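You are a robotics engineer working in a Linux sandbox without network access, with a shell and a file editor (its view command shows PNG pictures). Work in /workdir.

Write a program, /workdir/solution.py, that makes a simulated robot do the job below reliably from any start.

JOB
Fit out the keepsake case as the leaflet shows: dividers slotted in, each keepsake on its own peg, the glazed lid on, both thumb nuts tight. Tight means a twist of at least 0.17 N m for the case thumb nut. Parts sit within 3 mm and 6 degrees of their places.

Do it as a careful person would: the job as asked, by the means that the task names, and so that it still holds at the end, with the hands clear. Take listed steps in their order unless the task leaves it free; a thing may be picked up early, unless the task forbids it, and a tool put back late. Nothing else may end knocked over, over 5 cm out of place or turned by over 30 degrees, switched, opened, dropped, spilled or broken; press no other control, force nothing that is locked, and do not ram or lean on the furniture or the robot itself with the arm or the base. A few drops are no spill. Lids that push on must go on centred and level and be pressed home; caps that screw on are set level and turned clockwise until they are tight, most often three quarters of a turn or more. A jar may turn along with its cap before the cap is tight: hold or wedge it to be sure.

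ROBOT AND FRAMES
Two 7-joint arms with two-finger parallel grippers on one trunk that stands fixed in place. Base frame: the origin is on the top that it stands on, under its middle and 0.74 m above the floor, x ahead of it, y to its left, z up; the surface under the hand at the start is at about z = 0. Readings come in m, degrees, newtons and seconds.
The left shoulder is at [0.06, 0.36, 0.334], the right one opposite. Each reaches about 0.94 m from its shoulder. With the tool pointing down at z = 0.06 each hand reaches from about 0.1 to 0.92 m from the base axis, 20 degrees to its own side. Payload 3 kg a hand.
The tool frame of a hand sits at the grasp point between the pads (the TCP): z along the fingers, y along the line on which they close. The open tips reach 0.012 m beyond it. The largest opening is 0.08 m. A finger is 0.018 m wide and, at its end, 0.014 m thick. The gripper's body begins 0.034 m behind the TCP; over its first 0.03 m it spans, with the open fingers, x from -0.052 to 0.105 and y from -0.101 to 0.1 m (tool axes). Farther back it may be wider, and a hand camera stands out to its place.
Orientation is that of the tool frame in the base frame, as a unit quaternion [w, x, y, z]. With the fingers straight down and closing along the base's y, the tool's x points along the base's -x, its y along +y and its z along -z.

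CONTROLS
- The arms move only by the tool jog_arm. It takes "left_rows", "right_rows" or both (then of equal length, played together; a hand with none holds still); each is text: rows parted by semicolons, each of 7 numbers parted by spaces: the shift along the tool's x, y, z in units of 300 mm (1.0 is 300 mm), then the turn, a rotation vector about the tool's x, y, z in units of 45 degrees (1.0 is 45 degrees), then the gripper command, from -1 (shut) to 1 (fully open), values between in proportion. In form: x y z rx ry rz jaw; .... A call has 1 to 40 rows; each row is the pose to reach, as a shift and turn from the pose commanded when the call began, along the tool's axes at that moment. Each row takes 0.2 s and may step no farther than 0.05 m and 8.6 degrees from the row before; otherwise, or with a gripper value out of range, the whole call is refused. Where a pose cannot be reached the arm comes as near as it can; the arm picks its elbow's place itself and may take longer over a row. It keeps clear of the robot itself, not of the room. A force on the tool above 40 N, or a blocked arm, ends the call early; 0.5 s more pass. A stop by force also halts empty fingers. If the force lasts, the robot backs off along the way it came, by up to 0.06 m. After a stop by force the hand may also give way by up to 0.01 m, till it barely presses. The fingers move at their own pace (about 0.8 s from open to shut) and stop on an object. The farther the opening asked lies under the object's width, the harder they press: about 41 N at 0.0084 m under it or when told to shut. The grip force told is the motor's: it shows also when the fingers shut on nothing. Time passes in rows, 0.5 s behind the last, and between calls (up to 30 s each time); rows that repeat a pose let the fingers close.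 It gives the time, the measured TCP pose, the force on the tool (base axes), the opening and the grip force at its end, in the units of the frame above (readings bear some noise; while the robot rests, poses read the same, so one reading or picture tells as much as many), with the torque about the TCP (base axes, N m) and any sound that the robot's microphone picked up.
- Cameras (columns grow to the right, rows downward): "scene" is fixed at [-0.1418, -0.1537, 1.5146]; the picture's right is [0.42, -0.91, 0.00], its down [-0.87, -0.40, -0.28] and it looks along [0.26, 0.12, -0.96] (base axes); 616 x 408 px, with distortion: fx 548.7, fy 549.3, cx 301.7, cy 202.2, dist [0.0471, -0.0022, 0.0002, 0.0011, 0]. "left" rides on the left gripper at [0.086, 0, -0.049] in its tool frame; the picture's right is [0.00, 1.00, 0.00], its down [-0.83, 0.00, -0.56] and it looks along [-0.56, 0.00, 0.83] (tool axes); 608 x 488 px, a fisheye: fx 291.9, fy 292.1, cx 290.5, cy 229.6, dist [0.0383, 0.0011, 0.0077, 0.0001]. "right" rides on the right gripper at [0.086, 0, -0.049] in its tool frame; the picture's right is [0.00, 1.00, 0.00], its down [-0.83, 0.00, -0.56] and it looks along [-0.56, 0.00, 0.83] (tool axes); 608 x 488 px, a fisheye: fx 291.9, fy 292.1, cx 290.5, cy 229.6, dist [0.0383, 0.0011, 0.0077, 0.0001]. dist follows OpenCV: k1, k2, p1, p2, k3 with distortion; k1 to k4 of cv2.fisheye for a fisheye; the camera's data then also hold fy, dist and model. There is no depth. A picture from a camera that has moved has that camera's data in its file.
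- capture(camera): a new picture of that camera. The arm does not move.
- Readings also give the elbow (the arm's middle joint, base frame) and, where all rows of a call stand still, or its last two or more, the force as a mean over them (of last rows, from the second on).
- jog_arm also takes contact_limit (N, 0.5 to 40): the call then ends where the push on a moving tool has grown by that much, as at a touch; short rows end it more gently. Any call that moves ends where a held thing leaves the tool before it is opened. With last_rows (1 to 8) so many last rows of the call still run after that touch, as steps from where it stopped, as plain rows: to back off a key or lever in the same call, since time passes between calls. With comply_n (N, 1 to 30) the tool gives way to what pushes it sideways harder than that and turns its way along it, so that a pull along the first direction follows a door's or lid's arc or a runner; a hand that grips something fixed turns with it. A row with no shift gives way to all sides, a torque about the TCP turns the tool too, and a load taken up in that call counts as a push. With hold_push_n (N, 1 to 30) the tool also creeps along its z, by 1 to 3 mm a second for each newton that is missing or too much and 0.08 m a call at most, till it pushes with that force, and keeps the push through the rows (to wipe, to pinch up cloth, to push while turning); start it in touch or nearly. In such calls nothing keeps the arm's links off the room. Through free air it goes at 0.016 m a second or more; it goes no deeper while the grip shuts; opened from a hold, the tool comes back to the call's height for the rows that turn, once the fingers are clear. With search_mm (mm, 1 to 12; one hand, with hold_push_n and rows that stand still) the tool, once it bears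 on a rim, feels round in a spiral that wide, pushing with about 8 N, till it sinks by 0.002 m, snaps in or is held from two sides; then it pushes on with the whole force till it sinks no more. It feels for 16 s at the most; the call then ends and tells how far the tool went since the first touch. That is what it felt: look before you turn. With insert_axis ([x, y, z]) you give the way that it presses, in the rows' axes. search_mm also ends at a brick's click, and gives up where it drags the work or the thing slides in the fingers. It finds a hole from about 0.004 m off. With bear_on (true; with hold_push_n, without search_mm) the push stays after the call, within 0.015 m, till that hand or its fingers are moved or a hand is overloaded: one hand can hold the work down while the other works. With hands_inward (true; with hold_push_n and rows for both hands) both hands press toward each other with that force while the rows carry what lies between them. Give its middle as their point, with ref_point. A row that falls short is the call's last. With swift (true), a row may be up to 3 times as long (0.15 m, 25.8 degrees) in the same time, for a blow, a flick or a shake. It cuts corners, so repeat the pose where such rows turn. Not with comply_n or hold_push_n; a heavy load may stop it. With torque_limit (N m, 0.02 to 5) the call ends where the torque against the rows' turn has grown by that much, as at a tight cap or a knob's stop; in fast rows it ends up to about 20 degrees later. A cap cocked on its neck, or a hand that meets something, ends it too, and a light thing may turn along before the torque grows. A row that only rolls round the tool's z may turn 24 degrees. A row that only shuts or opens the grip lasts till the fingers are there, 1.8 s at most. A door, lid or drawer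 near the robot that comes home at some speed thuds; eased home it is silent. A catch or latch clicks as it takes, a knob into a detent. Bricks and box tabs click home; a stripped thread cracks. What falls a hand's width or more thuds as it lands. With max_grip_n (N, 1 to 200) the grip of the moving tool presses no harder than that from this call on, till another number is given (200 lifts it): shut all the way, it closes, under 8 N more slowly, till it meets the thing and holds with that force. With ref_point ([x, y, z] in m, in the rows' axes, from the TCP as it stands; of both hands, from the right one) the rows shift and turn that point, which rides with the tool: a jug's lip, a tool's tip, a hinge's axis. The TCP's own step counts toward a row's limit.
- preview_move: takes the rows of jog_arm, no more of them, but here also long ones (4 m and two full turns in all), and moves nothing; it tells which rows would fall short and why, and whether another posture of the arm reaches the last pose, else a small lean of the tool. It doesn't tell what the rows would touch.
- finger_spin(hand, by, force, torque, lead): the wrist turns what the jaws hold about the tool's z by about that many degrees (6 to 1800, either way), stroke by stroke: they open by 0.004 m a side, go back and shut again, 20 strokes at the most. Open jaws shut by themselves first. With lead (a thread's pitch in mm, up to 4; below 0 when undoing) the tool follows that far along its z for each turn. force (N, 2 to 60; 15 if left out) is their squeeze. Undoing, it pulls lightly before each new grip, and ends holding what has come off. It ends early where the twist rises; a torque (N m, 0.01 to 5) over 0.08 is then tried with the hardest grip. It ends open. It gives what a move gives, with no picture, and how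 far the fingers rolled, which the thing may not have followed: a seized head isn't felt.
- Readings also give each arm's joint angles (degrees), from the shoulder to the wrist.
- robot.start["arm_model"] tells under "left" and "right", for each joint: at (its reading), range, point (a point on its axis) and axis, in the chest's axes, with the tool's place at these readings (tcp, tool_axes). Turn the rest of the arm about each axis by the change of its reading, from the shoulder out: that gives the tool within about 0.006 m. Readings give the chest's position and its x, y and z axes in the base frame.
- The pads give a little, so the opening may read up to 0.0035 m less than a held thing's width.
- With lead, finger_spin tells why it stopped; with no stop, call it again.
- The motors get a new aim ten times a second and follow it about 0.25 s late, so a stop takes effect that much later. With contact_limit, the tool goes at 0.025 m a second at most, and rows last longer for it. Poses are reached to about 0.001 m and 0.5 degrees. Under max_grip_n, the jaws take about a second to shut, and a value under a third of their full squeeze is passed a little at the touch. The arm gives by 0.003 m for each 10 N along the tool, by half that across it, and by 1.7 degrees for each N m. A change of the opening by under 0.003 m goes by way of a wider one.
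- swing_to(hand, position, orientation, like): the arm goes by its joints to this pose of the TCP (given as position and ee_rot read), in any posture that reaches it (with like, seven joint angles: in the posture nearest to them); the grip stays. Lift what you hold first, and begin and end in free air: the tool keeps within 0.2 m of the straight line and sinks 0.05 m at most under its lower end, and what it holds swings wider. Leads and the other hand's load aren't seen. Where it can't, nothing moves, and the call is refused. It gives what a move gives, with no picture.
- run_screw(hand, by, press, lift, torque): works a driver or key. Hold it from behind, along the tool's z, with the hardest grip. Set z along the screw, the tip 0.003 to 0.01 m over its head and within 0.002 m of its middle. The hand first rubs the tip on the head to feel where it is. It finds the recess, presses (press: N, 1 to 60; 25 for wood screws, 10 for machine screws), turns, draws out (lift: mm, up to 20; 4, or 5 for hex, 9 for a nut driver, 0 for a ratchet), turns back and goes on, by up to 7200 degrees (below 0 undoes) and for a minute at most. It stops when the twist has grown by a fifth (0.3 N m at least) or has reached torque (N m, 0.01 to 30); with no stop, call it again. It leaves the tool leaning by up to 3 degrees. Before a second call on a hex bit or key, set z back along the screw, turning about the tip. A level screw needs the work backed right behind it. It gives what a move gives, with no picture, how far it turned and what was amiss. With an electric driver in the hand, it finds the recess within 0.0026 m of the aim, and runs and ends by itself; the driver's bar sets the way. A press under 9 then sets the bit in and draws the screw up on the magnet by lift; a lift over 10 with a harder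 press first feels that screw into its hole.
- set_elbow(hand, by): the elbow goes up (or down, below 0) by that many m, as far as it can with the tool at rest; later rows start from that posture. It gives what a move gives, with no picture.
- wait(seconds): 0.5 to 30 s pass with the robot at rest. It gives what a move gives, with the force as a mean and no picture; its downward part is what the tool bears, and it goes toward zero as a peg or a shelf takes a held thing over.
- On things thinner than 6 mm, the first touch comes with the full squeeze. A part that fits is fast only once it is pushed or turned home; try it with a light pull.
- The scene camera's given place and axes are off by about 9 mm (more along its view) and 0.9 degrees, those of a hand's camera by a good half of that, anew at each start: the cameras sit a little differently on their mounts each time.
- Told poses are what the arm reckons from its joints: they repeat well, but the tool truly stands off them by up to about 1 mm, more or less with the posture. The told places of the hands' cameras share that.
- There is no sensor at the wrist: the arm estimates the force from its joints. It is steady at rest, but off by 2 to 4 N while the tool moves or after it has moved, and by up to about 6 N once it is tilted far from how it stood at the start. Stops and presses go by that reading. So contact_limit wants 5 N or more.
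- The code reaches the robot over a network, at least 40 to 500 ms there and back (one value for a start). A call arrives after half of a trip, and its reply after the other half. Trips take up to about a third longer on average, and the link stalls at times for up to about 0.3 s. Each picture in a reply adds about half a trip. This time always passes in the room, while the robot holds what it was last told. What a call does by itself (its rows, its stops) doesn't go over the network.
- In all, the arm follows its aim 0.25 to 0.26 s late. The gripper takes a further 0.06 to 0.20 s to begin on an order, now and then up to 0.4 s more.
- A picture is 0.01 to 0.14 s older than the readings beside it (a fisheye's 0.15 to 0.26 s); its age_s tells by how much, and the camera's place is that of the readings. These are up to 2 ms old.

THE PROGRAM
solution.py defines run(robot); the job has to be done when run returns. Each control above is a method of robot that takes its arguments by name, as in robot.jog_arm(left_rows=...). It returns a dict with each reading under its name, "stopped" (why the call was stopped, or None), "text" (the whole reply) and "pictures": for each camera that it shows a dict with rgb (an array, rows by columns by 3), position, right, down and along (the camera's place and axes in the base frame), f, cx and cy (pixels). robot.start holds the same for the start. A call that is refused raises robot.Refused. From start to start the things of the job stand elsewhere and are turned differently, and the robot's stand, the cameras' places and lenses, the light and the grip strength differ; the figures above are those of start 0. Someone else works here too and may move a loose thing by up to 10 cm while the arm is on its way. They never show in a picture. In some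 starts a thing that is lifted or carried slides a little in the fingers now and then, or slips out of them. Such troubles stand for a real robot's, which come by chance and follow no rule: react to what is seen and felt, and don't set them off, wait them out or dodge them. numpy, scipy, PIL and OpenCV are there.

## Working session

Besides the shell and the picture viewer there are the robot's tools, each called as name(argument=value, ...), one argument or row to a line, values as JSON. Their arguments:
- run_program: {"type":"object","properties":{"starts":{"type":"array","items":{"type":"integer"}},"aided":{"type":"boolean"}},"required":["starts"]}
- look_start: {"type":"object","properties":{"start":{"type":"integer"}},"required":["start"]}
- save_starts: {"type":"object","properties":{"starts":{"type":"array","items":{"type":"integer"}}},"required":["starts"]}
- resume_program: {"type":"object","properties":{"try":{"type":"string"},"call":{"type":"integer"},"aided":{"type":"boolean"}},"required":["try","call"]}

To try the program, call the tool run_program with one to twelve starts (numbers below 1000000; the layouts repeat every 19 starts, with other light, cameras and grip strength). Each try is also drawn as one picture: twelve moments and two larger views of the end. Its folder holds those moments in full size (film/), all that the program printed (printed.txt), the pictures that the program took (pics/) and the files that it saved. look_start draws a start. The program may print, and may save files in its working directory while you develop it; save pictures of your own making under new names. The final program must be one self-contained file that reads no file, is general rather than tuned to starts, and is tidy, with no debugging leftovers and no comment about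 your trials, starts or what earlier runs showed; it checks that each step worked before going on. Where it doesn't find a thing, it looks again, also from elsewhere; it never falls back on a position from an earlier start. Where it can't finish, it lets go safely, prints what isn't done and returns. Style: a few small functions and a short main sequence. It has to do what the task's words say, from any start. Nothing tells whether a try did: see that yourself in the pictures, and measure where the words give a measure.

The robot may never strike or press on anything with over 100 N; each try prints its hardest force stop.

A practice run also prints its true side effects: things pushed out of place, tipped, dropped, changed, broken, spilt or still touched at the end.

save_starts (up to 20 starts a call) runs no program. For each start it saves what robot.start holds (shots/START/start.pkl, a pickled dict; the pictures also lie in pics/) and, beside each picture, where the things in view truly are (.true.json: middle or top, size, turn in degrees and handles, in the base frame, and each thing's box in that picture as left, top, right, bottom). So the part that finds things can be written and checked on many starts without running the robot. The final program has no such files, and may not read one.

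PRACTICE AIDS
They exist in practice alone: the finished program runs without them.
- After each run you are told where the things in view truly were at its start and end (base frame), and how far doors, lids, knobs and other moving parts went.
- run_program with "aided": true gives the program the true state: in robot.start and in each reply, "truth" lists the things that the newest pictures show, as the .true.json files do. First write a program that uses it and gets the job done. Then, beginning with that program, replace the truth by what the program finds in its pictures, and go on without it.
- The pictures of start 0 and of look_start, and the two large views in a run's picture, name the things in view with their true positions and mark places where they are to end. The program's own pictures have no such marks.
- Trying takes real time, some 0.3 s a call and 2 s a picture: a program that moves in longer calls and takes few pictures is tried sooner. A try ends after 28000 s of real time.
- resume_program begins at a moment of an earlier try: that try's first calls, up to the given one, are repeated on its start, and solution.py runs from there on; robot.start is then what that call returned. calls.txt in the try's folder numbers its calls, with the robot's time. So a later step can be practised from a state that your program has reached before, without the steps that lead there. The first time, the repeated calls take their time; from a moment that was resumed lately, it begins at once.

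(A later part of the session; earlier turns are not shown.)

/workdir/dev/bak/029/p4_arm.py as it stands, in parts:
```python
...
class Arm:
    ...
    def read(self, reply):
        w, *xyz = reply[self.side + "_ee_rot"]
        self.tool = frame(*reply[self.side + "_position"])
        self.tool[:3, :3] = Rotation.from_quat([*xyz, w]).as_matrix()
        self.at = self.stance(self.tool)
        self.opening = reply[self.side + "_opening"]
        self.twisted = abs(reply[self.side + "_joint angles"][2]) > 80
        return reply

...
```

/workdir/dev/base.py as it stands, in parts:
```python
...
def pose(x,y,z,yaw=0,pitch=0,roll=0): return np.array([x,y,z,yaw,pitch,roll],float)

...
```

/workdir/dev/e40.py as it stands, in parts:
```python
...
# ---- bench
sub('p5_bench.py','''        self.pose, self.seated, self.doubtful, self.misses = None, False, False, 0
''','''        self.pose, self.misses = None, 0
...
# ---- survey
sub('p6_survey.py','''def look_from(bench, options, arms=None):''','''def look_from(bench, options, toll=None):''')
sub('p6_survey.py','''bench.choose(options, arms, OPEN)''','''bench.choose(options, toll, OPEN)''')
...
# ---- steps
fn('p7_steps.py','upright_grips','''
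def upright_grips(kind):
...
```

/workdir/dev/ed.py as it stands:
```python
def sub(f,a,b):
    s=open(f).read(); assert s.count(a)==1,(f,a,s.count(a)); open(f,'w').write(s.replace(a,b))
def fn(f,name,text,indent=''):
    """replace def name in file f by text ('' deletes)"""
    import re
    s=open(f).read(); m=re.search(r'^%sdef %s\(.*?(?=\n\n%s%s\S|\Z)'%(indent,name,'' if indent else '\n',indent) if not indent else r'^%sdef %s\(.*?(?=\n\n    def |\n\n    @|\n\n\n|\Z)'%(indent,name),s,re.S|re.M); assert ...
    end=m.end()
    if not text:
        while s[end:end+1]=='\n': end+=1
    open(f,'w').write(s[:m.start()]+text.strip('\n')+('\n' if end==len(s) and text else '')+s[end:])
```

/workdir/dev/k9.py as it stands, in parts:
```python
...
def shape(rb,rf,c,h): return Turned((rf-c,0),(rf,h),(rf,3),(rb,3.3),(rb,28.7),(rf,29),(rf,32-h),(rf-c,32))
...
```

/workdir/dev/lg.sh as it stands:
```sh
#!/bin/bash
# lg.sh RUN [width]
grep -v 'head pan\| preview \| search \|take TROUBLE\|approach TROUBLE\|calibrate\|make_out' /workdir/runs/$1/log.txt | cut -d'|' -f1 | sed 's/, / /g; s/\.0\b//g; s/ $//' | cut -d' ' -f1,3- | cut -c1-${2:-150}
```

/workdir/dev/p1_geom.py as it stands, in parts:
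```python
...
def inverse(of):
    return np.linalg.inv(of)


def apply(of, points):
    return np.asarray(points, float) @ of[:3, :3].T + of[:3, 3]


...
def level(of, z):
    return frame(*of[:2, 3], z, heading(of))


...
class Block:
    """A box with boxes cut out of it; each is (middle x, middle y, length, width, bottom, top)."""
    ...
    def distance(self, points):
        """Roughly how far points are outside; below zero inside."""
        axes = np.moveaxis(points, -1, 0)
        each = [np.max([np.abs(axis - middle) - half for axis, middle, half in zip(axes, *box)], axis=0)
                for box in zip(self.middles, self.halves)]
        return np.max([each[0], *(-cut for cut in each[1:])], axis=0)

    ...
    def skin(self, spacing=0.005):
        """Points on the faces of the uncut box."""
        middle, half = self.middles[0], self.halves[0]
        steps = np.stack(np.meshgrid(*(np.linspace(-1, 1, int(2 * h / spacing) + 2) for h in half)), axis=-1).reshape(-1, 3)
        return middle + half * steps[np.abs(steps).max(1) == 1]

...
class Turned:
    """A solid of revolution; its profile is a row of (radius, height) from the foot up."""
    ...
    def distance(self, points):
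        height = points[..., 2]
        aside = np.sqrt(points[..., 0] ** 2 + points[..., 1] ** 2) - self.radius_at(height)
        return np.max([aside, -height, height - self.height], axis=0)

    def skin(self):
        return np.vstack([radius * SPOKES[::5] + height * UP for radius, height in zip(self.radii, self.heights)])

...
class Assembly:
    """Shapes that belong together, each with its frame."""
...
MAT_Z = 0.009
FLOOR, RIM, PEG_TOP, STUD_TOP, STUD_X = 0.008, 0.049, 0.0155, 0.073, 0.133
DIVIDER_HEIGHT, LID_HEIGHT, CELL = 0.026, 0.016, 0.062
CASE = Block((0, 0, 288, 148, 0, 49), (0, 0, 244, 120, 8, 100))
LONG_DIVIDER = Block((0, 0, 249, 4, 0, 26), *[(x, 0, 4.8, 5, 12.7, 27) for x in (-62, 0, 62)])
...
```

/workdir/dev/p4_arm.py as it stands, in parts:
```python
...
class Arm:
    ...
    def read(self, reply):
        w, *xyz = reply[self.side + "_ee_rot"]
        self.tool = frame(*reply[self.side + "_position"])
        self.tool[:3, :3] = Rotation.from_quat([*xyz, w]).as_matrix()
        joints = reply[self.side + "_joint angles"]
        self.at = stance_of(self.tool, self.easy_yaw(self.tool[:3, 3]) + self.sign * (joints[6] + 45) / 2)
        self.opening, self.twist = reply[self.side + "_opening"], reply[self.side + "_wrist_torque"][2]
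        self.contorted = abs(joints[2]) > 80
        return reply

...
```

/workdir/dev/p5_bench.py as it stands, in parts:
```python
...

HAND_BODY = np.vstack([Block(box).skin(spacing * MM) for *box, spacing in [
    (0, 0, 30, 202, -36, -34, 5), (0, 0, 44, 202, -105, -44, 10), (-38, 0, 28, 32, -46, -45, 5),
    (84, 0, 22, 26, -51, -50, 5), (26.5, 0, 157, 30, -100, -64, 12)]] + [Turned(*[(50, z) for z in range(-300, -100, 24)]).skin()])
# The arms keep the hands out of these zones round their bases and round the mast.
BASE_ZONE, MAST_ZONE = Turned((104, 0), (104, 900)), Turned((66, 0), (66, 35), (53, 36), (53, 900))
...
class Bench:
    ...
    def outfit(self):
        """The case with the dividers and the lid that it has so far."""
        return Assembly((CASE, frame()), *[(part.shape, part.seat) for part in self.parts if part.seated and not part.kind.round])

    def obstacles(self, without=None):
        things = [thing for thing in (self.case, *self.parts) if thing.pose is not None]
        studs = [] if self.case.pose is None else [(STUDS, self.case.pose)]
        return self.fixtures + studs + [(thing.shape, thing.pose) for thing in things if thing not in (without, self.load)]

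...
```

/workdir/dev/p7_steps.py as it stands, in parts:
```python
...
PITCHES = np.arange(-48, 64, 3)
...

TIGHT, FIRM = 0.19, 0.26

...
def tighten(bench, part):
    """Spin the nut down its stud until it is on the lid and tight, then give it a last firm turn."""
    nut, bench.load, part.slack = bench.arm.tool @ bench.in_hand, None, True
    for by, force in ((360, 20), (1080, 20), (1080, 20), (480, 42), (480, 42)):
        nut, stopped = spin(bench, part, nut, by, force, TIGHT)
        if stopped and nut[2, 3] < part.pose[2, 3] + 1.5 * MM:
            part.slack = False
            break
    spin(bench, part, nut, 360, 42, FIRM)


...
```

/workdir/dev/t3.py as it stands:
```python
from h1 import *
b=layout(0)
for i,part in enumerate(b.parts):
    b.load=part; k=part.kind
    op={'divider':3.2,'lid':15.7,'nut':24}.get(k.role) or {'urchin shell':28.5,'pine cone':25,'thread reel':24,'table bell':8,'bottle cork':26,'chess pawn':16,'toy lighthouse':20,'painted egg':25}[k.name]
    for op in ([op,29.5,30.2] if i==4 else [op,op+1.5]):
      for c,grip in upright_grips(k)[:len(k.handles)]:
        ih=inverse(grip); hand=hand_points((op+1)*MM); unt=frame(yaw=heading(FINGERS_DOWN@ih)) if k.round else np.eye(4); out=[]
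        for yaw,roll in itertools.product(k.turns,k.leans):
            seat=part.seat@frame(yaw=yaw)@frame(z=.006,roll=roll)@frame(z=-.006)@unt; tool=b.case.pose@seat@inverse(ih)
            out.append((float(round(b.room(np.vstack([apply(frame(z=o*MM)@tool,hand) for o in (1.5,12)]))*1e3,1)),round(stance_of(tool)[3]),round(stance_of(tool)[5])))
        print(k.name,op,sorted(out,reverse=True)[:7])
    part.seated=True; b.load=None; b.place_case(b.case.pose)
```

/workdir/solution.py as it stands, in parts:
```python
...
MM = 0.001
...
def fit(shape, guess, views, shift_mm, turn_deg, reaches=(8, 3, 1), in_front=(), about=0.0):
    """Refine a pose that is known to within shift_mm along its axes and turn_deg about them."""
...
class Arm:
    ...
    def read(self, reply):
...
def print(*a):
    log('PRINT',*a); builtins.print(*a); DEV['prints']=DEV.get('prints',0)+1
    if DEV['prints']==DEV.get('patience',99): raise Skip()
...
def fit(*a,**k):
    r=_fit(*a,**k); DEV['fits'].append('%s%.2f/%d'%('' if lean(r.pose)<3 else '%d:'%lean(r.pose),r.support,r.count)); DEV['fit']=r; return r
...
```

run_program(
  starts=[64,94,87,61,86,70],
  aided=true,
)

```text
start 64: the program ran to its end; ended at 356 s after 183 calls; force stops 0; side effects: none; picture: runs/034_start64/film.png
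truly, at the start (base frame, m): keepsake case middle [0.407, 0.215, 0.046], turned -90.0 degrees; long divider middle [0.289, 0.215, 0.022], turned -90.0 degrees; short divider middle [0.242, 0.295, 0.022], turned -90.0 degrees; short divider middle [0.242, 0.135, 0.022], turned -90.0 degrees; short divider middle [0.197, 0.215, 0.022], turned -90.0 degrees; urchin shell middle [0.589, -0.084, 0.011], turned -168.0 degrees; pine cone middle [0.265, -0.128, 0.028], turned 176.0 degrees; thread reel middle [0.127, -0.027, 0.013], turned -101.0 degrees; table bell middle [0.247, -0.172, 0.018], turned -100.0 degrees; bottle cork middle [0.185, -0.133, 0.027], turned -91.0 degrees; chess pawn middle [0.22, 0.035, 0.028], turned 51.0 degrees; toy lighthouse middle [0.515, -0.119, 0.028], turned 159.0 degrees; painted egg middle [0.152, 0.25, 0.017], turned -76.0 degrees; glazed case lid middle [0.386, 0.544, 0.017], turned -64.0 degrees; case thumb nut middle [0.118, -0.113, 0.005], turned -61.0 degrees; case thumb nut middle [0.09, 0.213, 0.005], turned -16.0 degrees
truly, at the end (base frame, m): keepsake case middle [0.407, 0.216, 0.046], turned -90.0 degrees; long divider middle [0.407, 0.216, 0.03], turned -90.0 degrees; short divider middle [0.242, 0.295, 0.022], turned -90.0 degrees; short divider middle [0.407, 0.279, 0.03], turned 0.0 degrees; short divider middle [0.197, 0.215, 0.022], turned -90.0 degrees; urchin shell middle [0.437, 0.309, 0.028], turned -168.0 degrees; pine cone middle [0.265, -0.128, 0.028], turned 176.0 degrees; thread reel middle [0.127, -0.027, 0.013], turned -101.0 degrees; table bell middle [0.247, -0.172, 0.018], turned -100.0 degrees; bottle cork middle [0.185, -0.133, 0.027], turned -91.0 degrees; chess pawn middle [0.22, 0.035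, 0.028], turned 51.0 degrees; toy lighthouse middle [0.515, -0.119, 0.028], turned 159.0 degrees; painted egg middle [0.152, 0.25, 0.017], turned -76.0 degrees; glazed case lid middle [0.386, 0.544, 0.017], turned -64.0 degrees; case thumb nut middle [0.118, -0.113, 0.005], turned -61.0 degrees; case thumb nut middle [0.09, 0.213, 0.005], turned -16.0 degrees
Not done: short divider, short divider, pine cone, thread reel, table bell, bottle cork, chess pawn, toy lighthouse, painted egg, lid, thumb nut, thumb nut

start 94: the program ran to its end; ended at 523 s after 180 calls; force stops 0; side effects: none; picture: runs/034_start94/film.png
truly, at the start (base frame, m): keepsake case middle [0.407, 0.015, 0.046], turned -90.0 degrees; long divider middle [0.289, 0.015, 0.022], turned -90.0 degrees; short divider middle [0.242, 0.095, 0.022], turned -90.0 degrees; short divider middle [0.242, -0.065, 0.022], turned -90.0 degrees; short divider middle [0.197, 0.015, 0.022], turned -90.0 degrees; urchin shell middle [0.397, -0.173, 0.02], turned 55.0 degrees; pine cone middle [0.536, -0.261, 0.019], turned -138.0 degrees; thread reel middle [0.503, -0.171, 0.025], turned -41.0 degrees; table bell middle [0.474, -0.321, 0.027], turned 122.0 degrees; bottle cork middle [0.24, -0.214, 0.027], turned 128.0 degrees; toy lighthouse middle [0.254, -0.384, 0.019], turned -68.0 degrees; painted egg middle [0.219, -0.158, 0.026], turned 116.0 degrees; glazed case lid middle [0.356, 0.344, 0.017], turned -6.0 degrees; keepsake leaflet middle [0.635, 0.032, 0.133], turned -90.0 degrees; keepsake project board middle [0.347, 0.015, 0.01], turned -90.0 degrees
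truly, at the end (base frame, m): keepsake case middle [0.406, 0.019, 0.046], turned -91.0 degrees; long divider middle [0.289, 0.015, 0.022], turned -90.0 degrees; short divider middle [0.242, 0.095, 0.022], turned -90.0 degrees; short divider middle [0.242, -0.065, 0.022], turned -90.0 degrees; short divider middle [0.197, 0.015, 0.022], turned -90.0 degrees; urchin shell middle [0.439, 0.111, 0.028], turned 67.0 degrees; pine cone middle [0.536, -0.261, 0.019], turned -138.0 degrees; thread reel middle [0.503, -0.171, 0.025], turned -41.0 degrees; table bell middle [0.474, -0.321, 0.027], turned 122.0 degrees; bottle cork middle [0.24, -0.214, 0.027], turned 128.0 degrees; chess pawn middle [0.108, -0.04, 0.019], turned 151.0 degrees; toy lighthouse middle [0.254, -0.384, 0.019], turned -68.0 degrees; painted egg middle [0.219, -0.158, 0.026], turned 116.0 degrees; glazed case lid middle [0.406, 0.019, 0.067], turned -91.0 degrees; case thumb nut middle [0.097, -0.185, 0.005], turned 57.0 degrees; case thumb nut middle [0.402, -0.114, 0.08], turned -104.0 degrees
Not done: long divider, short divider, short divider, short divider, pine cone, thread reel, table bell, bottle cork, chess pawn, toy lighthouse, painted egg, thumb nut

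start 87: the program ran to its end; ended at 273 s after 159 calls; force stops 0; side effects: none; picture: runs/034_start87/film.png
truly, at the start (base frame, m): keepsake case middle [0.407, 0.215, 0.046], turned -90.0 degrees; long divider middle [0.289, 0.215, 0.022], turned -90.0 degrees; short divider middle [0.242, 0.295, 0.022], turned -90.0 degrees; short divider middle [0.242, 0.135, 0.022], turned -90.0 degrees; short divider middle [0.197, 0.215, 0.022], turned -90.0 degrees; urchin shell middle [0.294, -0.182, 0.011], turned -57.0 degrees; pine cone middle [0.2, -0.162, 0.019], turned -21.0 degrees; thread reel middle [0.242, -0.062, 0.025], turned 47.0 degrees; table bell middle [0.19, 0.11, 0.027], turned 32.0 degrees; bottle cork middle [0.55, -0.096, 0.018], turned -162.0 degrees; chess pawn middle [0.188, -0.097, 0.028], turned -152.0 degrees; toy lighthouse middle [0.454, -0.014, 0.028], turned -36.0 degrees; painted egg middle [0.409, -0.109, 0.026], turned 112.0 degrees; glazed case lid middle [0.288, 0.536, 0.017], turned 150.0 degrees; case thumb nut middle [0.43, -0.177, 0.005], turned 146.0 degrees; case thumb nut middle [0.352, -0.175, 0.005], turned -77.0 degrees
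truly, at the end (base frame, m): keepsake case middle [0.405, 0.215, 0.046], turned -90.0 degrees; long divider middle [0.406, 0.215, 0.03], turned -90.0 degrees; short divider middle [0.242, 0.295, 0.022], turned -90.0 degrees; short divider middle [0.405, 0.277, 0.03], turned 0.0 degrees; urchin shell middle [0.436, 0.308, 0.028], turned 34.0 degrees; pine cone middle [0.2, -0.162, 0.019], turned -21.0 degrees; thread reel middle [0.242, -0.062, 0.025], turned 47.0 degrees; bottle cork middle [0.55, -0.096, 0.018], turned -162.0 degrees; toy lighthouse middle [0.454, -0.014, 0.028], turned -36.0 degrees; painted egg middle [0.409, -0.109, 0.026], turned 112.0 degrees; glazed case lid middle [0.288, 0.536, 0.017], turned 150.0 degrees; case thumb nut middle [0.43, -0.177, 0.005], turned 146.0 degrees; case thumb nut middle [0.352, -0.175, 0.005], turned -77.0 degrees
Not done: short divider, short divider, pine cone, thread reel, table bell, bottle cork, chess pawn, toy lighthouse, painted egg, lid, thumb nut, thumb nut

start 61: the program ran to its end; ended at 334 s after 191 calls; force stops 0; side effects: none; picture: runs/034_start61/film.png
truly, at the start (base frame, m): keepsake case middle [0.4, 0.117, 0.046], turned -90.0 degrees; long divider middle [0.282, 0.117, 0.022], turned -90.0 degrees; short divider middle [0.235, 0.197, 0.022], turned -90.0 degrees; short divider middle [0.236, 0.037, 0.022], turned -90.0 degrees; short divider middle [0.19, 0.117, 0.022], turned -90.0 degrees; urchin shell middle [0.288, -0.12, 0.02], turned -24.0 degrees; pine cone middle [0.226, -0.246, 0.019], turned 101.0 degrees; thread reel middle [0.609, -0.151, 0.016], turned -86.0 degrees; table bell middle [0.267, -0.19, 0.027], turned -67.0 degrees; bottle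 cork middle [0.497, -0.197, 0.027], turned 5.0 degrees; chess pawn middle [0.126, -0.012, 0.01], turned 109.0 degrees; toy lighthouse middle [0.29, -0.268, 0.011], turned 178.0 degrees; painted egg middle [0.378, -0.262, 0.017], turned -126.0 degrees; glazed case lid middle [0.288, 0.401, 0.017], turned -167.0 degrees; case thumb nut middle [0.089, 0.159, 0.005], turned -178.0 degrees; case thumb nut middle [0.091, -0.114, 0.005], turned 21.0 degrees
truly, at the end (base frame, m): keepsake case middle [0.4, 0.121, 0.046], turned -90.0 degrees; long divider middle [0.401, 0.121, 0.03], turned -90.0 degrees; short divider middle [0.235, 0.197, 0.022], turned -90.0 degrees; short divider middle [0.236, 0.037, 0.022], turned -90.0 degrees; short divider middle [0.4, 0.183, 0.03], turned 0.0 degrees; urchin shell middle [0.431, 0.213, 0.028], turned 67.0 degrees; pine cone middle [0.226, -0.246, 0.019], turned 101.0 degrees; thread reel middle [0.609, -0.151, 0.016], turned -86.0 degrees; table bell middle [0.267, -0.19, 0.027], turned -67.0 degrees; bottle cork middle [0.497, -0.197, 0.027], turned 5.0 degrees; chess pawn middle [0.126, -0.012, 0.01], turned 109.0 degrees; toy lighthouse middle [0.29, -0.268, 0.011], turned 178.0 degrees; painted egg middle [0.378, -0.262, 0.017], turned -126.0 degrees; glazed case lid middle [0.288, 0.401, 0.017], turned -167.0 degrees; case thumb nut middle [0.089, 0.159, 0.005], turned -178.0 degrees; case thumb nut middle [0.091, -0.114, 0.005], turned 21.0 degrees
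long divider: it does not go in
Not done: short divider, short divider, pine cone, thread reel, table bell, bottle cork, chess pawn, toy lighthouse, painted egg, lid, thumb nut, thumb nut

start 86: the program ran to its end; ended at 580 s after 285 calls; force stops 0; side effects: none; picture: runs/034_start86/film.png
truly, at the start (base frame, m): keepsake case middle [0.407, 0.215, 0.046], turned -90.0 degrees; long divider middle [0.289, 0.215, 0.022], turned -90.0 degrees; short divider middle [0.242, 0.295, 0.022], turned -90.0 degrees; short divider middle [0.242, 0.135, 0.022], turned -90.0 degrees; short divider middle [0.197, 0.215, 0.022], turned -90.0 degrees; urchin shell middle [0.432, -0.101, 0.02], turned 30.0 degrees; pine cone middle [0.464, -0.179, 0.019], turned 43.0 degrees; thread reel middle [0.115, -0.008, 0.016], turned -25.0 degrees; table bell middle [0.309, -0.1, 0.027], turned 15.0 degrees; bottle cork middle [0.077, -0.127, 0.018], turned -170.0 degrees; chess pawn middle [0.329, -0.186, 0.019], turned 43.0 degrees; toy lighthouse middle [0.52, -0.047, 0.028], turned 74.0 degrees; painted egg middle [0.143, 0.073, 0.017], turned 97.0 degrees; glazed case lid middle [0.347, 0.475, 0.017], turned 0.0 degrees; case thumb nut middle [0.307, -0.01, 0.014], turned -32.0 degrees; case thumb nut middle [0.158, 0.212, 0.005], turned 19.0 degrees
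truly, at the end (base frame, m): keepsake case middle [0.407, 0.215, 0.046], turned -90.0 degrees; long divider middle [0.289, 0.215, 0.022], turned -90.0 degrees; short divider middle [0.242, 0.295, 0.022], turned -90.0 degrees; short divider middle [0.242, 0.135, 0.022], turned -90.0 degrees; short divider middle [0.197, 0.215, 0.022], turned -90.0 degrees; urchin shell middle [0.438, 0.307, 0.028], turned 105.0 degrees; pine cone middle [0.464, -0.179, 0.019], turned 43.0 degrees; thread reel middle [0.115, -0.008, 0.016], turned -25.0 degrees; table bell middle [0.309, -0.1, 0.027], turned 15.0 degrees; bottle cork middle [0.077, -0.127, 0.018], turned -170.0 degrees; chess pawn middle [0.329, -0.186, 0.019], turned 43.0 degrees; toy lighthouse middle [0.52, -0.047, 0.028], turned 74.0 degrees; painted egg middle [0.143, 0.073, 0.017], turned 97.0 degrees; glazed case lid middle [0.407, 0.215, 0.067], turned -91.0 degrees; case thumb nut middle [0.307, -0.01, 0.014], turned -32.0 degrees; case thumb nut middle [0.406, 0.082, 0.08], turned 130.0 degrees
thumb nut: the right hand did not get through
thumb nut: it is not where it was
Not done: long divider, short divider, short divider, short divider, pine cone, thread reel, table bell, bottle cork, chess pawn, toy lighthouse, painted egg, thumb nut

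start 70: the program ran to its end; ended at 348 s after 206 calls; force stops 0; side effects: none; picture: runs/034_start70/film.png
truly, at the start (base frame, m): keepsake case middle [0.407, 0.165, 0.046], turned -90.0 degrees; long divider middle [0.289, 0.165, 0.022], turned -90.0 degrees; short divider middle [0.242, 0.245, 0.022], turned -90.0 degrees; short divider middle [0.242, 0.085, 0.022], turned -90.0 degrees; short divider middle [0.197, 0.165, 0.022], turned -90.0 degrees; urchin shell middle [0.18, -0.008, 0.02], turned 90.0 degrees; pine cone middle [0.059, 0.061, 0.019], turned -43.0 degrees; thread reel middle [0.348, -0.054, 0.025], turned 9.0 degrees; table bell middle [0.515, -0.114, 0.027], turned 95.0 degrees; bottle cork middle [0.466, -0.008, 0.027], turned 96.0 degrees; chess pawn middle [0.2, -0.154, 0.028], turned 45.0 degrees; toy lighthouse middle [0.249, -0.218, 0.019], turned 138.0 degrees; painted egg middle [0.123, 0.111, 0.017], turned 7.0 degrees; glazed case lid middle [0.294, 0.449, 0.017], turned 173.0 degrees; case thumb nut middle [0.103, 0.249, 0.005], turned -17.0 degrees; case thumb nut middle [0.165, -0.217, 0.005], turned 144.0 degrees
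truly, at the end (base frame, m): keepsake case middle [0.407, 0.165, 0.046], turned -90.0 degrees; long divider middle [0.407, 0.165, 0.03], turned -90.0 degrees; short divider middle [0.242, 0.245, 0.022], turned -90.0 degrees; short divider middle [0.407, 0.228, 0.03], turned 0.0 degrees; short divider middle [0.197, 0.165, 0.022], turned -90.0 degrees; urchin shell middle [0.438, 0.258, 0.028], turned -180.0 degrees; pine cone middle [0.059, 0.061, 0.019], turned -43.0 degrees; thread reel middle [0.348, -0.054, 0.025], turned 9.0 degrees; table bell middle [0.515, -0.114, 0.027], turned 95.0 degrees; bottle cork middle [0.466, -0.008, 0.027], turned 96.0 degrees; chess pawn middle [0.2, -0.154, 0.028], turned 45.0 degrees; toy lighthouse middle [0.249, -0.218, 0.019], turned 138.0 degrees; painted egg middle [0.123, 0.111, 0.017], turned 7.0 degrees; glazed case lid middle [0.294, 0.449, 0.017], turned 172.0 degrees; case thumb nut middle [0.103, 0.249, 0.005], turned -17.0 degrees; case thumb nut middle [0.165, -0.217, 0.005], turned 144.0 degrees
long divider: it does not go in
Not done: short divider, short divider, pine cone, thread reel, table bell, bottle cork, chess pawn, toy lighthouse, painted egg, lid, thumb nut, thumb nut
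```

```bash
cd /workdir/dev; for d in ../runs/034*; do echo "## $d"; ./lg.sh $(basename $d) 170 | sed -n '/===== urchin/,/===== pine/p' | grep -v 'close_in\|look_closer\|=====\|tuck\|look_at_load' ; done
```

```text
## ../runs/034_start61
#162 approach right [286.2 -117.3 29.9 45 -0 -7] direct True
#175 take width 28.2 in hand [-0.2 1.1 -21.4 -44.9 5 5]
#180 take_aim goal [429.1 212.7 37.9 135.6 0 -7.1] case [399.7 120.7 9 -89.6] [0.4 0.12 0.046]
#182 lower left 3.2 lag [-0.1 -0.1 3.2 -0.1] F [-0.3 0.9 0.9 -0.14 -0.08 -0.04]
#188 check_seat at [430 215 28] err [-0.6 1.7 0] tilt 0/0 fit [1.2 0.3 0.6 0 0.7 0] sup 0.73
#191 PRINT Not done: short divider short divider pine cone thread reel table bell bottle cork chess pawn toy lighthouse painted egg lid thumb nut thumb nut
#191 END cpu 72 rss 225 MB
## ../runs/034_start64
#131 approach left [588.7 -85.7 20.4 -45 0 7] direct True
#144 take width 28.5 in hand [0.7 -1.1 -20.8 45 5 -5.1]
#149 take_aim goal [436.4 306.4 37.6 -45.5 0.2 7.2] case [406.2 213.8 9 -90.3] [0.406 0.214 0.046]
#151 lower left 7.4 lag [1.6 0.2 7.4 0] F [2 -0.7 1.6 0.12 0.33 -0.05]
#151 goes_in MISS
#157 take_aim goal [436.5 306.4 37.6 -45.5 0.2 7.2] case [406.3 213.4 9 -90.3] [0.406 0.214 0.046]
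#159 lower left 5.5 lag [-0.2 -0.6 5.5 -0] F [0.2 -0.3 1.7 -0.13 0.27 0]
#159 goes_in MISS
#165 take_aim goal [435.3 307.5 37.6 -45.5 0.1 7.1] case [406.3 213.6 9 -90.3] [0.406 0.214 0.046]
#167 lower left 6 lag [0.5 -1.6 6 -0.1] F [0.8 -1.8 0 0.03 0.13 0.17]
#167 goes_in MISS
#173 take_aim goal [437.2 306.1 37.6 -45.4 0.2 7.3] case [406.1 214.4 9 -90.2] [0.406 0.215 0.046]
#175 lower left 2.4 lag [-1 -0.5 2.4 -0.2] F [1.6 -0.1 0.1 -0.01 0.2 -0.04]
#181 check_seat at [439 309 28] err [1.9 0.2 0] tilt 0/0 fit [-0.2 -1.1 1.3 -0 -0.6 1] sup 0.68
#183 PRINT Not done: short divider short divider pine cone thread reel table bell bottle cork chess pawn toy lighthouse painted egg lid thumb nut thumb nut
#183 END cpu 78 rss 224 MB
## ../runs/034_start70
#178 approach left [178.6 -7.4 29.9 -135 -0 7] direct True
#191 take width 29.2 in hand [-0.5 -1 -22.1 135.3 4.6 5.1]
#196 take_aim goal [437.4 257.5 38.6 -44.9 -0.3 6.8] case [406.9 165.6 9 -90] [0.407 0.165 0.046]
#198 lower left 2.3 lag [-0.2 -0.4 2.3 0.1] F [0.8 -1.1 1.7 -0.1 0.05 0.02]
#204 check_seat at [438 259 28] err [-0.3 1 0] tilt 0/0 fit [0.1 -0.6 0.6 0 -0.2 0.3] sup 0.87
#206 PRINT Not done: short divider short divider pine cone thread reel table bell bottle cork chess pawn toy lighthouse painted egg lid thumb nut thumb nut
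#206 END cpu 75 rss 224 MB
## ../runs/034_start86
#67 approach left [429.8 -99.5 29.4 -120 -0 7] direct True
#80 take width 28.7 in hand [-0.8 -1.2 -21.5 120.3 6.1 3.9]
#85 take_aim goal [437.4 306.4 38.2 -44.9 -0.3 7.1] case [406.9 215.8 9 -90.1] [0.407 0.215 0.046]
#87 lower left 2.9 lag [-0.1 0.1 2.9 -0.1] F [-0.5 -0.3 1.4 0.05 0.02 0.03]
#93 check_seat at [439 309 28] err [-0.1 1 0] tilt 0/0 fit [-0.3 -0.7 0.2 -0 -0.7 0.5] sup 0.84
#98 approach left [346.8 541.2 26.6 0 -0 0] direct True
#110 draw_aside [-0.2 0 4 0.1 -0 0.3]
#111 take width 15.7 in hand [0.1 -66.1 -17 179.9 0.2 0.3]
#116 take_aim goal [473.8 216.2 75.6 -90.4 0 0] case [407.9 216.9 9 -90.5] [0.408 0.215 0.046]
#119 lower left 0.3 lag [-0.3 0.6 0.3 0] F [-3.4 0.8 7.7 0.07 -0.04 0.13]
#125 check_seat at [407 219 66] err [-0.7 1.8 -1] tilt 0/0 fit [0.2 -0 0.2 -0 0 0] sup 0.99
#145 approach right [155.6 212.4 15.9 165 -12 -0] direct False
#151 PRINT thumb nut: the right hand did not get through
#173 approach right [158.3 212.3 16 180 -27 -0] direct False
#178 PRINT thumb nut: it is not where it was
#197 approach right [154.1 212.6 15.4 -15 3 -0] direct False
#210 take width 23.8 in hand [3.9 0 -15.8 15.2 -2.7 -0.6]
#214 lower left 2.5 lag [-0.3 -0.4 2.5 0] F [-1.1 0.7 1.8 -0.34 -0.27 -0.02]
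#217 set_down BAD at [380 0 14] err [73 10 0.1] tilt 0/0
#221 TRUTH-CHANGE case thumb nut [0.307 -0.01 0.014] -> [0.38 0.001 0.014] tilt 0
#237 approach right [380.1 1.2 24.3 90 0 -0] direct True
#250 take width 24.1 in hand [-0.3 0 -15.2 -89.8 -0 0.2]
#255 take_aim goal [406.4 84.7 89.1 104.7 0.2 0.1] case [407.1 217.1 9 -90.4] [0.407 0.217 0.046]
#257 lower left 7.3 lag [-0.6 0.1 7.3 -0.3] F [-0.7 1.8 0.9 -0.33 0.27 0.06]
#258 finger_spin  None ['fingers rolled: 360' 'strokes: 3'] [84 29 -31 123 26 35 110]
#261 spin tq 0.19 over seat 5.6 case [407 216.5]
#262 finger_spin  None ['fingers rolled: 910' 'strokes: 6'] [84 29 -31 123 27 34 119]
#265 spin tq 0.19 over seat 3.1 case [407.4 216.1]
#266 finger_spin  None ['fingers rolled: 900' 'strokes: 6'] [85 30 -32 123 28 34 119]
#269 spin tq 0.19 over seat 0.6 case [407.2 215.3]
#270 finger_spin STOP the twist at the wrist rose to the torque asked for ['fingers rolled: 1' 'strokes: 2' 'stopped: the twist at the wrist rose to the torque asked for'
#273 spin tq 0.19 over seat 1 case [406.8 214.2]
#274 finger_spin STOP the twist at the wrist rose to the torque asked for ['fingers rolled: 1' 'strokes: 2' 'stopped: the twist at the wrist rose to the torque asked for'
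#277 spin tq 0.26 over seat 1.2 case [406.1 213.8]
#277 tighten [{'name': 'case thumb nut' 'centre': [0.307 -0.01 0.014] 'size': [0.025 0.025 0.01] 'yaw': -32 'tilt': 0 'foot_top_z': [0.009 0.019]} {'name': 'case thumb nu
#283 check_seat at [406 82 79] err [-0.3 0.3 -1] tilt 0/0 fit [0.7 -0 0.7 0 0 0.2] sup 0.88
#285 PRINT Not done: long divider short divider short divider short divider pine cone thread reel table bell bottle cork chess pawn toy lighthouse painted egg thumb nut
#285 END cpu 94 rss 223 MB
## ../runs/034_start87
#131 approach left [292.7 -180.6 20.4 -135 -0 7] direct True
#144 take width 28.5 in hand [0.3 -1.1 -20.7 135.2 5 4.9]
#149 take_aim goal [433.9 307.1 37.8 -44.6 0 7.1] case [405.5 214.9 9 -89.7] [0.405 0.215 0.046]
#151 lower left 2.5 lag [-0.2 -0.4 2.5 -0] F [-1.8 -1.4 0.4 0.22 -0.28 0.33]
#157 check_seat at [436 309 28] err [-0.2 0.7 0] tilt 0/0 fit [-0.2 -1 1.2 -0 -0.3 0.6] sup 0.90
#159 PRINT Not done: short divider short divider pine cone thread reel table bell bottle cork chess pawn toy lighthouse painted egg lid thumb nut thumb nut
#159 END cpu 68 rss 224 MB
## ../runs/034_start94
#69 approach right [395.8 -173.1 29.9 120 0 -7] direct True
#82 take width 28.2 in hand [-0 1.1 -21.8 -120.2 6 -3.8]
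#87 take_aim goal [436.3 107.2 39.1 135 -0.4 -7.1] case [406.8 15.6 9 -89.9] [0.407 0.015 0.046]
#89 lower left -0.1 lag [-0.2 0.6 -0.1 0.3] F [-1.5 -1.8 4 0.18 -0.04 0.01]
#95 TRUTH-CHANGE keepsake case [0.407 0.015 0.046] -> [0.409 0.018 0.046] tilt 0
#95 check_seat at [440 111 28] err [-0.8 0.3 0] tilt 0/0 fit [0.3 0.8 0.9 -0 0.3 -0.5] sup 0.84
#102 approach right [348.7 277.9 26.9 173.7 0.1 0.3] direct True
#114 draw_aside [-0.3 -0.3 3.1 0.1 0 0.3]
#115 take width 15.9 in hand [-0.4 -66 -18.1 179.8 -0.1 -0.1]
#120 take_aim goal [342.4 18.2 83 89.7 -0.3 -3.1] case [409.1 18.3 9 -90.3] [0.409 0.018 0.046]
#123 lower left 0.8 lag [-1.1 0.4 0.8 0.3] F [-5.1 -0.5 7.7 -0.33 0.04 0.06]
#129 check_seat at [409 19 66] err [0 0.9 -1] tilt 0/0 fit [-0 -0.1 0.7 0 0 0.1] sup 1.00
#135 approach left [91.5 -116.5 15.1 -90 0 -0] direct True
#148 take width 24.1 in hand [0.5 -0.1 -14.9 89.8 0.2 -0.2]
#153 take_aim goal [408.8 -114.5 88.7 -105 0.4 0.1] case [409.8 18.1 9 -90.1] [0.409 0.018 0.046]
#155 lower left 6.9 lag [0.3 -0.5 6.9 -0.1] F [0.1 -1.6 0.1 0.12 0.24 0.27]
#156 finger_spin  None ['fingers rolled: 360' 'strokes: 4'] [30 30 24 118 -20 36 -38]
#159 spin tq 0.19 over seat 6.3 case [407.1 19.2]
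#160 finger_spin  None ['fingers rolled: 1070' 'strokes: 7'] [2 44 53 116 -51 47 -189]
#163 spin tq 0.19 over seat 2.7 case [405.6 18.2]
#164 finger_spin STOP the twist at the wrist rose to the torque asked for ['fingers rolled: 724' 'strokes: 7' 'stopped: the twist at the wrist rose to the torque asked fo
#167 spin tq 0.19 over seat 1 case [404.3 19.4]
#168 finger_spin STOP the twist at the wrist rose to the torque asked for ['fingers rolled: 60' 'strokes: 4' 'stopped: the twist at the wrist rose to the torque asked for
#171 spin tq 0.26 over seat 0.8 case [404.3 19.1]
#171 tighten [{'name': 'case thumb nut' 'centre': [0.097 -0.185 0.005] 'size': [0.025 0.025 0.01] 'yaw': 57 'tilt': 0 'foot_top_z': [0 0.01]} {'name': 'case thumb nut' 'c
#177 check_seat at [404 -114 79] err [1.5 0.3 -1] tilt 0/0 fit [0.6 -0.3 -0.3 0 0.5 -0.1] sup 0.88
#180 PRINT Not done: long divider short divider short divider short divider pine cone thread reel table bell bottle cork chess pawn toy lighthouse painted egg thumb nut
#180 END cpu 65 rss 224 MB
```

```bash
cd /workdir/dev; for d in 034_start94 034_start86; do echo "## $d"; ./lg.sh $d 190 | sed -n '/===== thumb/,$p' | grep -v 'look_closer\|tuck' ; done; python n2.py 034_start94 034_start86
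```

```text
## 034_start94
#129 ===== thumb nut cpu 63
#135 approach left [91.5 -116.5 15.1 -90 0 -0] direct True
#144 close_in at [91 -116 5] err [0.5 0.3 -0.3] tilt 0/0
#148 take width 24.1 in hand [0.5 -0.1 -14.9 89.8 0.2 -0.2]
#153 look_at_load change [-0 0 0 -0 0 0] at [409 -114 96] err [0.3 -0 -0.7] tilt 0/0
#153 take_aim goal [408.8 -114.5 88.7 -105 0.4 0.1] case [409.8 18.1 9 -90.1] [0.409 0.018 0.046]
#155 lower left 6.9 lag [0.3 -0.5 6.9 -0.1] F [0.1 -1.6 0.1 0.12 0.24 0.27]
#156 finger_spin  None ['fingers rolled: 360' 'strokes: 4'] [30 30 24 118 -20 36 -38]
#159 spin tq 0.19 over seat 6.3 case [407.1 19.2]
#160 finger_spin  None ['fingers rolled: 1070' 'strokes: 7'] [2 44 53 116 -51 47 -189]
#163 spin tq 0.19 over seat 2.7 case [405.6 18.2]
#164 finger_spin STOP the twist at the wrist rose to the torque asked for ['fingers rolled: 724' 'strokes: 7' 'stopped: the twist at the wrist rose to the torque asked for'] [26 32 28 118 -2
#167 spin tq 0.19 over seat 1 case [404.3 19.4]
#168 finger_spin STOP the twist at the wrist rose to the torque asked for ['fingers rolled: 60' 'strokes: 4' 'stopped: the twist at the wrist rose to the torque asked for'] [15 36 39 118 -36
#171 spin tq 0.26 over seat 0.8 case [404.3 19.1]
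#171 tighten [{'name': 'case thumb nut' 'centre': [0.097 -0.185 0.005] 'size': [0.025 0.025 0.01] 'yaw': 57 'tilt': 0 'foot_top_z': [0 0.01]} {'name': 'case thumb nut' 'centre': [0.402 -0.11
#177 check_seat at [404 -114 79] err [1.5 0.3 -1] tilt 0/0 fit [0.6 -0.3 -0.3 0 0.5 -0.1] sup 0.88
#180 PRINT Not done: long divider short divider short divider short divider pine cone thread reel table bell bottle cork chess pawn toy lighthouse painted egg thumb nut
#180 END cpu 65 rss 224 MB
## 034_start86
#125 ===== thumb nut cpu 68
#145 approach right [155.6 212.4 15.9 165 -12 -0] direct False
#151 close_in TROUBLE the right hand did not get through 0.87/71 0.86/71 0.84/120 0.84/49
#151 PRINT thumb nut: the right hand did not get through
#173 approach right [158.3 212.3 16 180 -27 -0] direct False
#178 close_in TROUBLE it is not where it was 0.80/46 0.80/46 0.80/46 0.00/0
#178 PRINT thumb nut: it is not where it was
#197 approach right [154.1 212.6 15.4 -15 3 -0] direct False
#206 close_in at [157 212 5] err [-0.9 0.3 0.1] tilt 0/0
#210 take width 23.8 in hand [3.9 0 -15.8 15.2 -2.7 -0.6]
#214 lower left 2.5 lag [-0.3 -0.4 2.5 0] F [-1.1 0.7 1.8 -0.34 -0.27 -0.02]
#217 set_down BAD at [380 0 14] err [73 10 0.1] tilt 0/0
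#221 TRUTH-CHANGE case thumb nut [0.307 -0.01 0.014] -> [0.38 0.001 0.014] tilt 0
#237 approach right [380.1 1.2 24.3 90 0 -0] direct True
#246 close_in at [380 1 14] err [-0.3 -0.3 0.1] tilt 0/0
#250 take width 24.1 in hand [-0.3 0 -15.2 -89.8 -0 0.2]
#255 look_at_load change [0 0 0 0 0 0] at [406 86 96] err [-0.1 -0.1 -0.2] tilt 0/0
#255 take_aim goal [406.4 84.7 89.1 104.7 0.2 0.1] case [407.1 217.1 9 -90.4] [0.407 0.217 0.046]
#257 lower left 7.3 lag [-0.6 0.1 7.3 -0.3] F [-0.7 1.8 0.9 -0.33 0.27 0.06]
#258 finger_spin  None ['fingers rolled: 360' 'strokes: 3'] [84 29 -31 123 26 35 110]
#261 spin tq 0.19 over seat 5.6 case [407 216.5]
#262 finger_spin  None ['fingers rolled: 910' 'strokes: 6'] [84 29 -31 123 27 34 119]
#265 spin tq 0.19 over seat 3.1 case [407.4 216.1]
#266 finger_spin  None ['fingers rolled: 900' 'strokes: 6'] [85 30 -32 123 28 34 119]
#269 spin tq 0.19 over seat 0.6 case [407.2 215.3]
#270 finger_spin STOP the twist at the wrist rose to the torque asked for ['fingers rolled: 1' 'strokes: 2' 'stopped: the twist at the wrist rose to the torque asked for'] [48 25 4 125 -3 30
#273 spin tq 0.19 over seat 1 case [406.8 214.2]
#274 finger_spin STOP the twist at the wrist rose to the torque asked for ['fingers rolled: 1' 'strokes: 2' 'stopped: the twist at the wrist rose to the torque asked for'] [49 25 3 125 -2 30
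#277 spin tq 0.26 over seat 1.2 case [406.1 213.8]
#277 tighten [{'name': 'case thumb nut' 'centre': [0.307 -0.01 0.014] 'size': [0.025 0.025 0.01] 'yaw': -32 'tilt': 0 'foot_top_z': [0.009 0.019]} {'name': 'case thumb nut' 'centre': [0.406 
#283 check_seat at [406 82 79] err [-0.3 0.3 -1] tilt 0/0 fit [0.7 -0 0.7 0 0 0.2] sup 0.88
#285 PRINT Not done: long divider short divider short divider short divider pine cone thread reel table bell bottle cork chess pawn toy lighthouse painted egg thumb nut
#285 END cpu 94 rss 223 MB
start94 l 24.1 s360 [363] s1070 [1436] s724! [2179] s60! [2180] [2180]
start86 r 24.1 s360 [349] s910 [1259] s900 [2158] s1! [2164] s1! [2169] [2169]
```

```bash
cd /workdir/dev; python - <<'E'
from ed import *
sub('p7_steps.py','TIGHT, FIRM = 0.19, 0.26','TIGHT, FIRM = 0.19, 0.32  # twists in N m')
sub('p7_steps.py','part.pose[2, 3] + 1.5 * MM:','part.pose[2, 3] + 2 * MM:')
E
cat p[0-9]_*.py > ../solution.py; mkdir -p bak/035; cp p[0-9]_*.py bak/035/; cd ..; python - <<'E'
import ast,builtins,re
src=open('solution.py').read(); t=ast.parse(src)
ns={}; exec(compile(src,'solution.py','exec'),ns)
# names used but never defined / defined but never used
defs={n.name for n in ast.walk(t) if isinstance(n,(ast.FunctionDef,ast.ClassDef))}
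stores={n.id for n in ast.walk(t) if isinstance(n,ast.Name) and isinstance(n.ctx,ast.Store)}|{a.arg for n in ast.walk(t) if isinstance(n,ast.arguments) for a in n.args+n.kwonlyargs+[x for x in (n.vararg,n.kwarg) if x]}|{n.name for n in ast.walk(t) if isinstance(n,ast.ExceptHandler)}
loads={n.id for n in ast.walk(t) if isinstance(n,ast.Name) and isinstance(n.ctx,ast.Load)}
attrs={n.attr for n in ast.walk(t) if isinstance(n,ast.Attribute) and isinstance(n.ctx,ast.Load)}
astores={n.attr for n in ast.walk(t) if isinstance(n,ast.Attribute) and isinstance(n.ctx,ast.Store)}
print('undefined',loads-stores-defs-set(ns)-set(dir(builtins)))
print('unused',[n for n in (set(ns)|defs|stores) if n not in loads|attrs and not n.startswith('_')],astores-attrs)
L=src.split('\n'); print(len(L),max(map(len,L)),sum(len(l)>130 for l in L))
E
```

```text
undefined set()Traceback (most recent call last):
  File "<stdin>", line 11, in <module>
AttributeError: 'NoneType' object has no attribute 'startswith'
```

```bash
cd /workdir; cat > dev/lint.py <<'E'
import ast,builtins,re
src=open('/workdir/solution.py').read(); t=ast.parse(src)
ns={}; exec(compile(src,'solution.py','exec'),ns)
defs={n.name for n in ast.walk(t) if isinstance(n,(ast.FunctionDef,ast.ClassDef))}
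stores={n.id for n in ast.walk(t) if isinstance(n,ast.Name) and isinstance(n.ctx,ast.Store)}|{a.arg for n in ast.walk(t) if isinstance(n,ast.arguments) for a in n.args+n.kwonlyargs+[x for x in (n.vararg,n.kwarg) if x]}|{n.name for n in ast.walk(t) if isinstance(n,ast.ExceptHandler) and n.name}
loads={n.id for n in ast.walk(t) if isinstance(n,ast.Name) and isinstance(n.ctx,ast.Load)}
attrs={n.attr for n in ast.walk(t) if isinstance(n,ast.Attribute) and isinstance(n.ctx,ast.Load)}
astores={n.attr for n in ast.walk(t) if isinstance(n,ast.Attribute) and isinstance(n.ctx,ast.Store)}
print('undefined',loads-stores-defs-set(ns)-set(dir(builtins)))
print('unused',[n for n in (set(ns)|defs|stores) if n not in loads|attrs and not n.startswith('_')],astores-attrs)
L=src.split('\n'); print(len(L),max(map(len,L)),sum(len(l)>130 for l in L))
E
python dev/lint.py; grep -n '.\{131,\}' solution.py | cut -c1-170
```

```text
undefined set()
unused ['PEG_TOP', 'run', 'STUD_TOP', 'DIVIDER_HEIGHT'] {'twist'}
1424 146 6
207:    "chess pawn": Turned((12.3, 0), (12.9, 6.5), (7.5, 10.5), (4.8, 22), (9.8, 23.3), (5.4, 24.5), (8.1, 30.5), (7.2, 35.5), (2.5, 38)),
747:    (84, 0, 22, 26, -51, -50, 5), (26.5, 0, 157, 30, -100, -64, 12)]] + [Turned(*[(50, z) for z in range(-300, -100, 24)]).skin()])
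826:        return np.min([shape.distance(apply(inverse(pose), points)) for shape, pose in self.obstacles(without) + self.walls], axis=0)
973:    cases = [fit(bench.outfit(), level(pose, MAT_Z), views, (3, 3, 0.5), (0.1, 0.1, 1)) for pose in (before, bench.case.pose) if pose is not None]
980:    for part in sorted((part for part in bench.parts if part.pose is None), key=lambda part: -len(part.kind.skin) * (not part.kind.round)):
1065:    costs = np.where(tilts < kind.steady, 4 * tilts / kind.steady, 10 + abs(tilts - 90) / 10) + abs(PITCHES) / 50 + (drops / MM) ** 2 / 2
```

```bash
cd /workdir/dev; python - <<'E'
from ed import *
sub('p1_geom.py','''FLOOR, RIM, PEG_TOP, STUD_TOP, STUD_X = 0.008, 0.049, 0.0155, 0.073, 0.133
DIVIDER_HEIGHT, LID_HEIGHT, CELL = 0.026, 0.016, 0.062
''','''FLOOR, RIM, LID_HEIGHT, CELL, STUD_X = 0.008, 0.049, 0.016, 0.062, 0.133
''')
sub('p1_geom.py','''(5.4, 24.5), (8.1, 30.5), (7.2, 35.5), (2.5, 38)),''','''(5.4, 24.5), (8.1, 30.5),
                         (7.2, 35.5), (2.5, 38)),''')
sub('p4_arm.py','''        self.opening, self.twist = reply[self.side + "_opening"], reply[self.side + "_wrist_torque"][2]
''','''        self.opening = reply[self.side + "_opening"]
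''')
sub('p5_bench.py','''HAND_BODY = np.vstack([Block(box).skin(spacing * MM) for *box, spacing in [
    (0, 0, 30, 202, -36, -34, 5), (0, 0, 44, 202, -105, -44, 10), (-38, 0, 28, 32, -46, -45, 5),
    (84, 0, 22, 26, -51, -50, 5), (26.5, 0, 157, 30, -100, -64, 12)]] + [Turned(*[(50, z) for z in range(-300, -100, 24)]).skin()])
''','''WRIST = Turned(*[(50, z) for z in range(-300, -100, 24)])
HAND_BODY = np.vstack([Block(box).skin(spacing * MM) for *box, spacing in [
    (0, 0, 30, 202, -36, -34, 5), (0, 0, 44, 202, -105, -44, 10), (-38, 0, 28, 32, -46, -45, 5),
    (84, 0, 22, 26, -51, -50, 5), (26.5, 0, 157, 30, -100, -64, 12)]] + [WRIST.skin()])
''')
sub('p5_bench.py','''        return np.min([shape.distance(apply(inverse(pose), points)) for shape, pose in self.obstacles(without) + self.walls], axis=0)
''','''        return Assembly(*self.obstacles(without), *self.walls).distance(points)
''')
sub('p6_survey.py','''    cases = [fit(bench.outfit(), level(pose, MAT_Z), views, (3, 3, 0.5), (0.1, 0.1, 1)) for pose in (before, bench.case.pose) if pose is not None]
''','''    cases = [fit(bench.outfit(), level(pose, MAT_Z), views, (3, 3, 0.5), (0.1, 0.1, 1))
             for pose in (before, bench.case.pose) if pose is not None]
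''')
sub('p6_survey.py','''    for part in sorted((part for part in bench.parts if part.pose is None), key=lambda part: -len(part.kind.skin) * (not part.kind.round)):
''','''    missing = [part for part in bench.parts if part.pose is None]
    for part in sorted(missing, key=lambda part: -len(part.kind.skin) * (not part.kind.round)):
''')
sub('p7_steps.py','''    costs = np.where(tilts < kind.steady, 4 * tilts / kind.steady, 10 + abs(tilts - 90) / 10) + abs(PITCHES) / 50 + (drops / MM) ** 2 / 2
    best = np.argmin(costs)
''','''    costs = np.where(tilts < kind.steady, 4 * tilts / kind.steady, 10 + abs(tilts - 90) / 10)
    costs += abs(PITCHES) / 50 + (drops / MM) ** 2 / 2
    best = np.argmin(costs)
''')
E
cat p[0-9]_*.py > ../solution.py; cp p[0-9]_*.py bak/035/; python lint.py; export OMP_NUM_THREADS=1 OPENBLAS_NUM_THREADS=1; python h1.py 7 | cut -c1-160; python t3.py | head -3
```

```text
undefined set()
unused ['run'] set()
1428 130 0
7 short divider [242. 295.] tilt 0 direct 2 5.2 right [242. 261.  35.  90.  -0.   0.]  zone 7.8 0.0s
7 thread reel [143. -27.] tilt 90 slant 492 10.5 left [ 118.  -27.   16. -180.   -9.    0.] tilt after 90 zone 41.8 4.7s
7 painted egg [152. 250.] tilt 0 slant 146 2.1 right [151. 251.  23. 150. -21.   0.] tilt after 0 zone 2.6 3.9s
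7 thumb nut [ 90. 213.] tilt 0 slant 153 1.9 right [ 90. 215.  16. 105. -15.   0.] tilt after 0 zone 5.4 4.4s
long divider 3.2 [(15.5, 90, 0), (15.5, -90, 0)]
long divider 3.2 [(15.0, 90, 0), (15.0, -90, 0)]
long divider 4.7 [(15.5, 90, 0), (15.5, -90, 0)]
```

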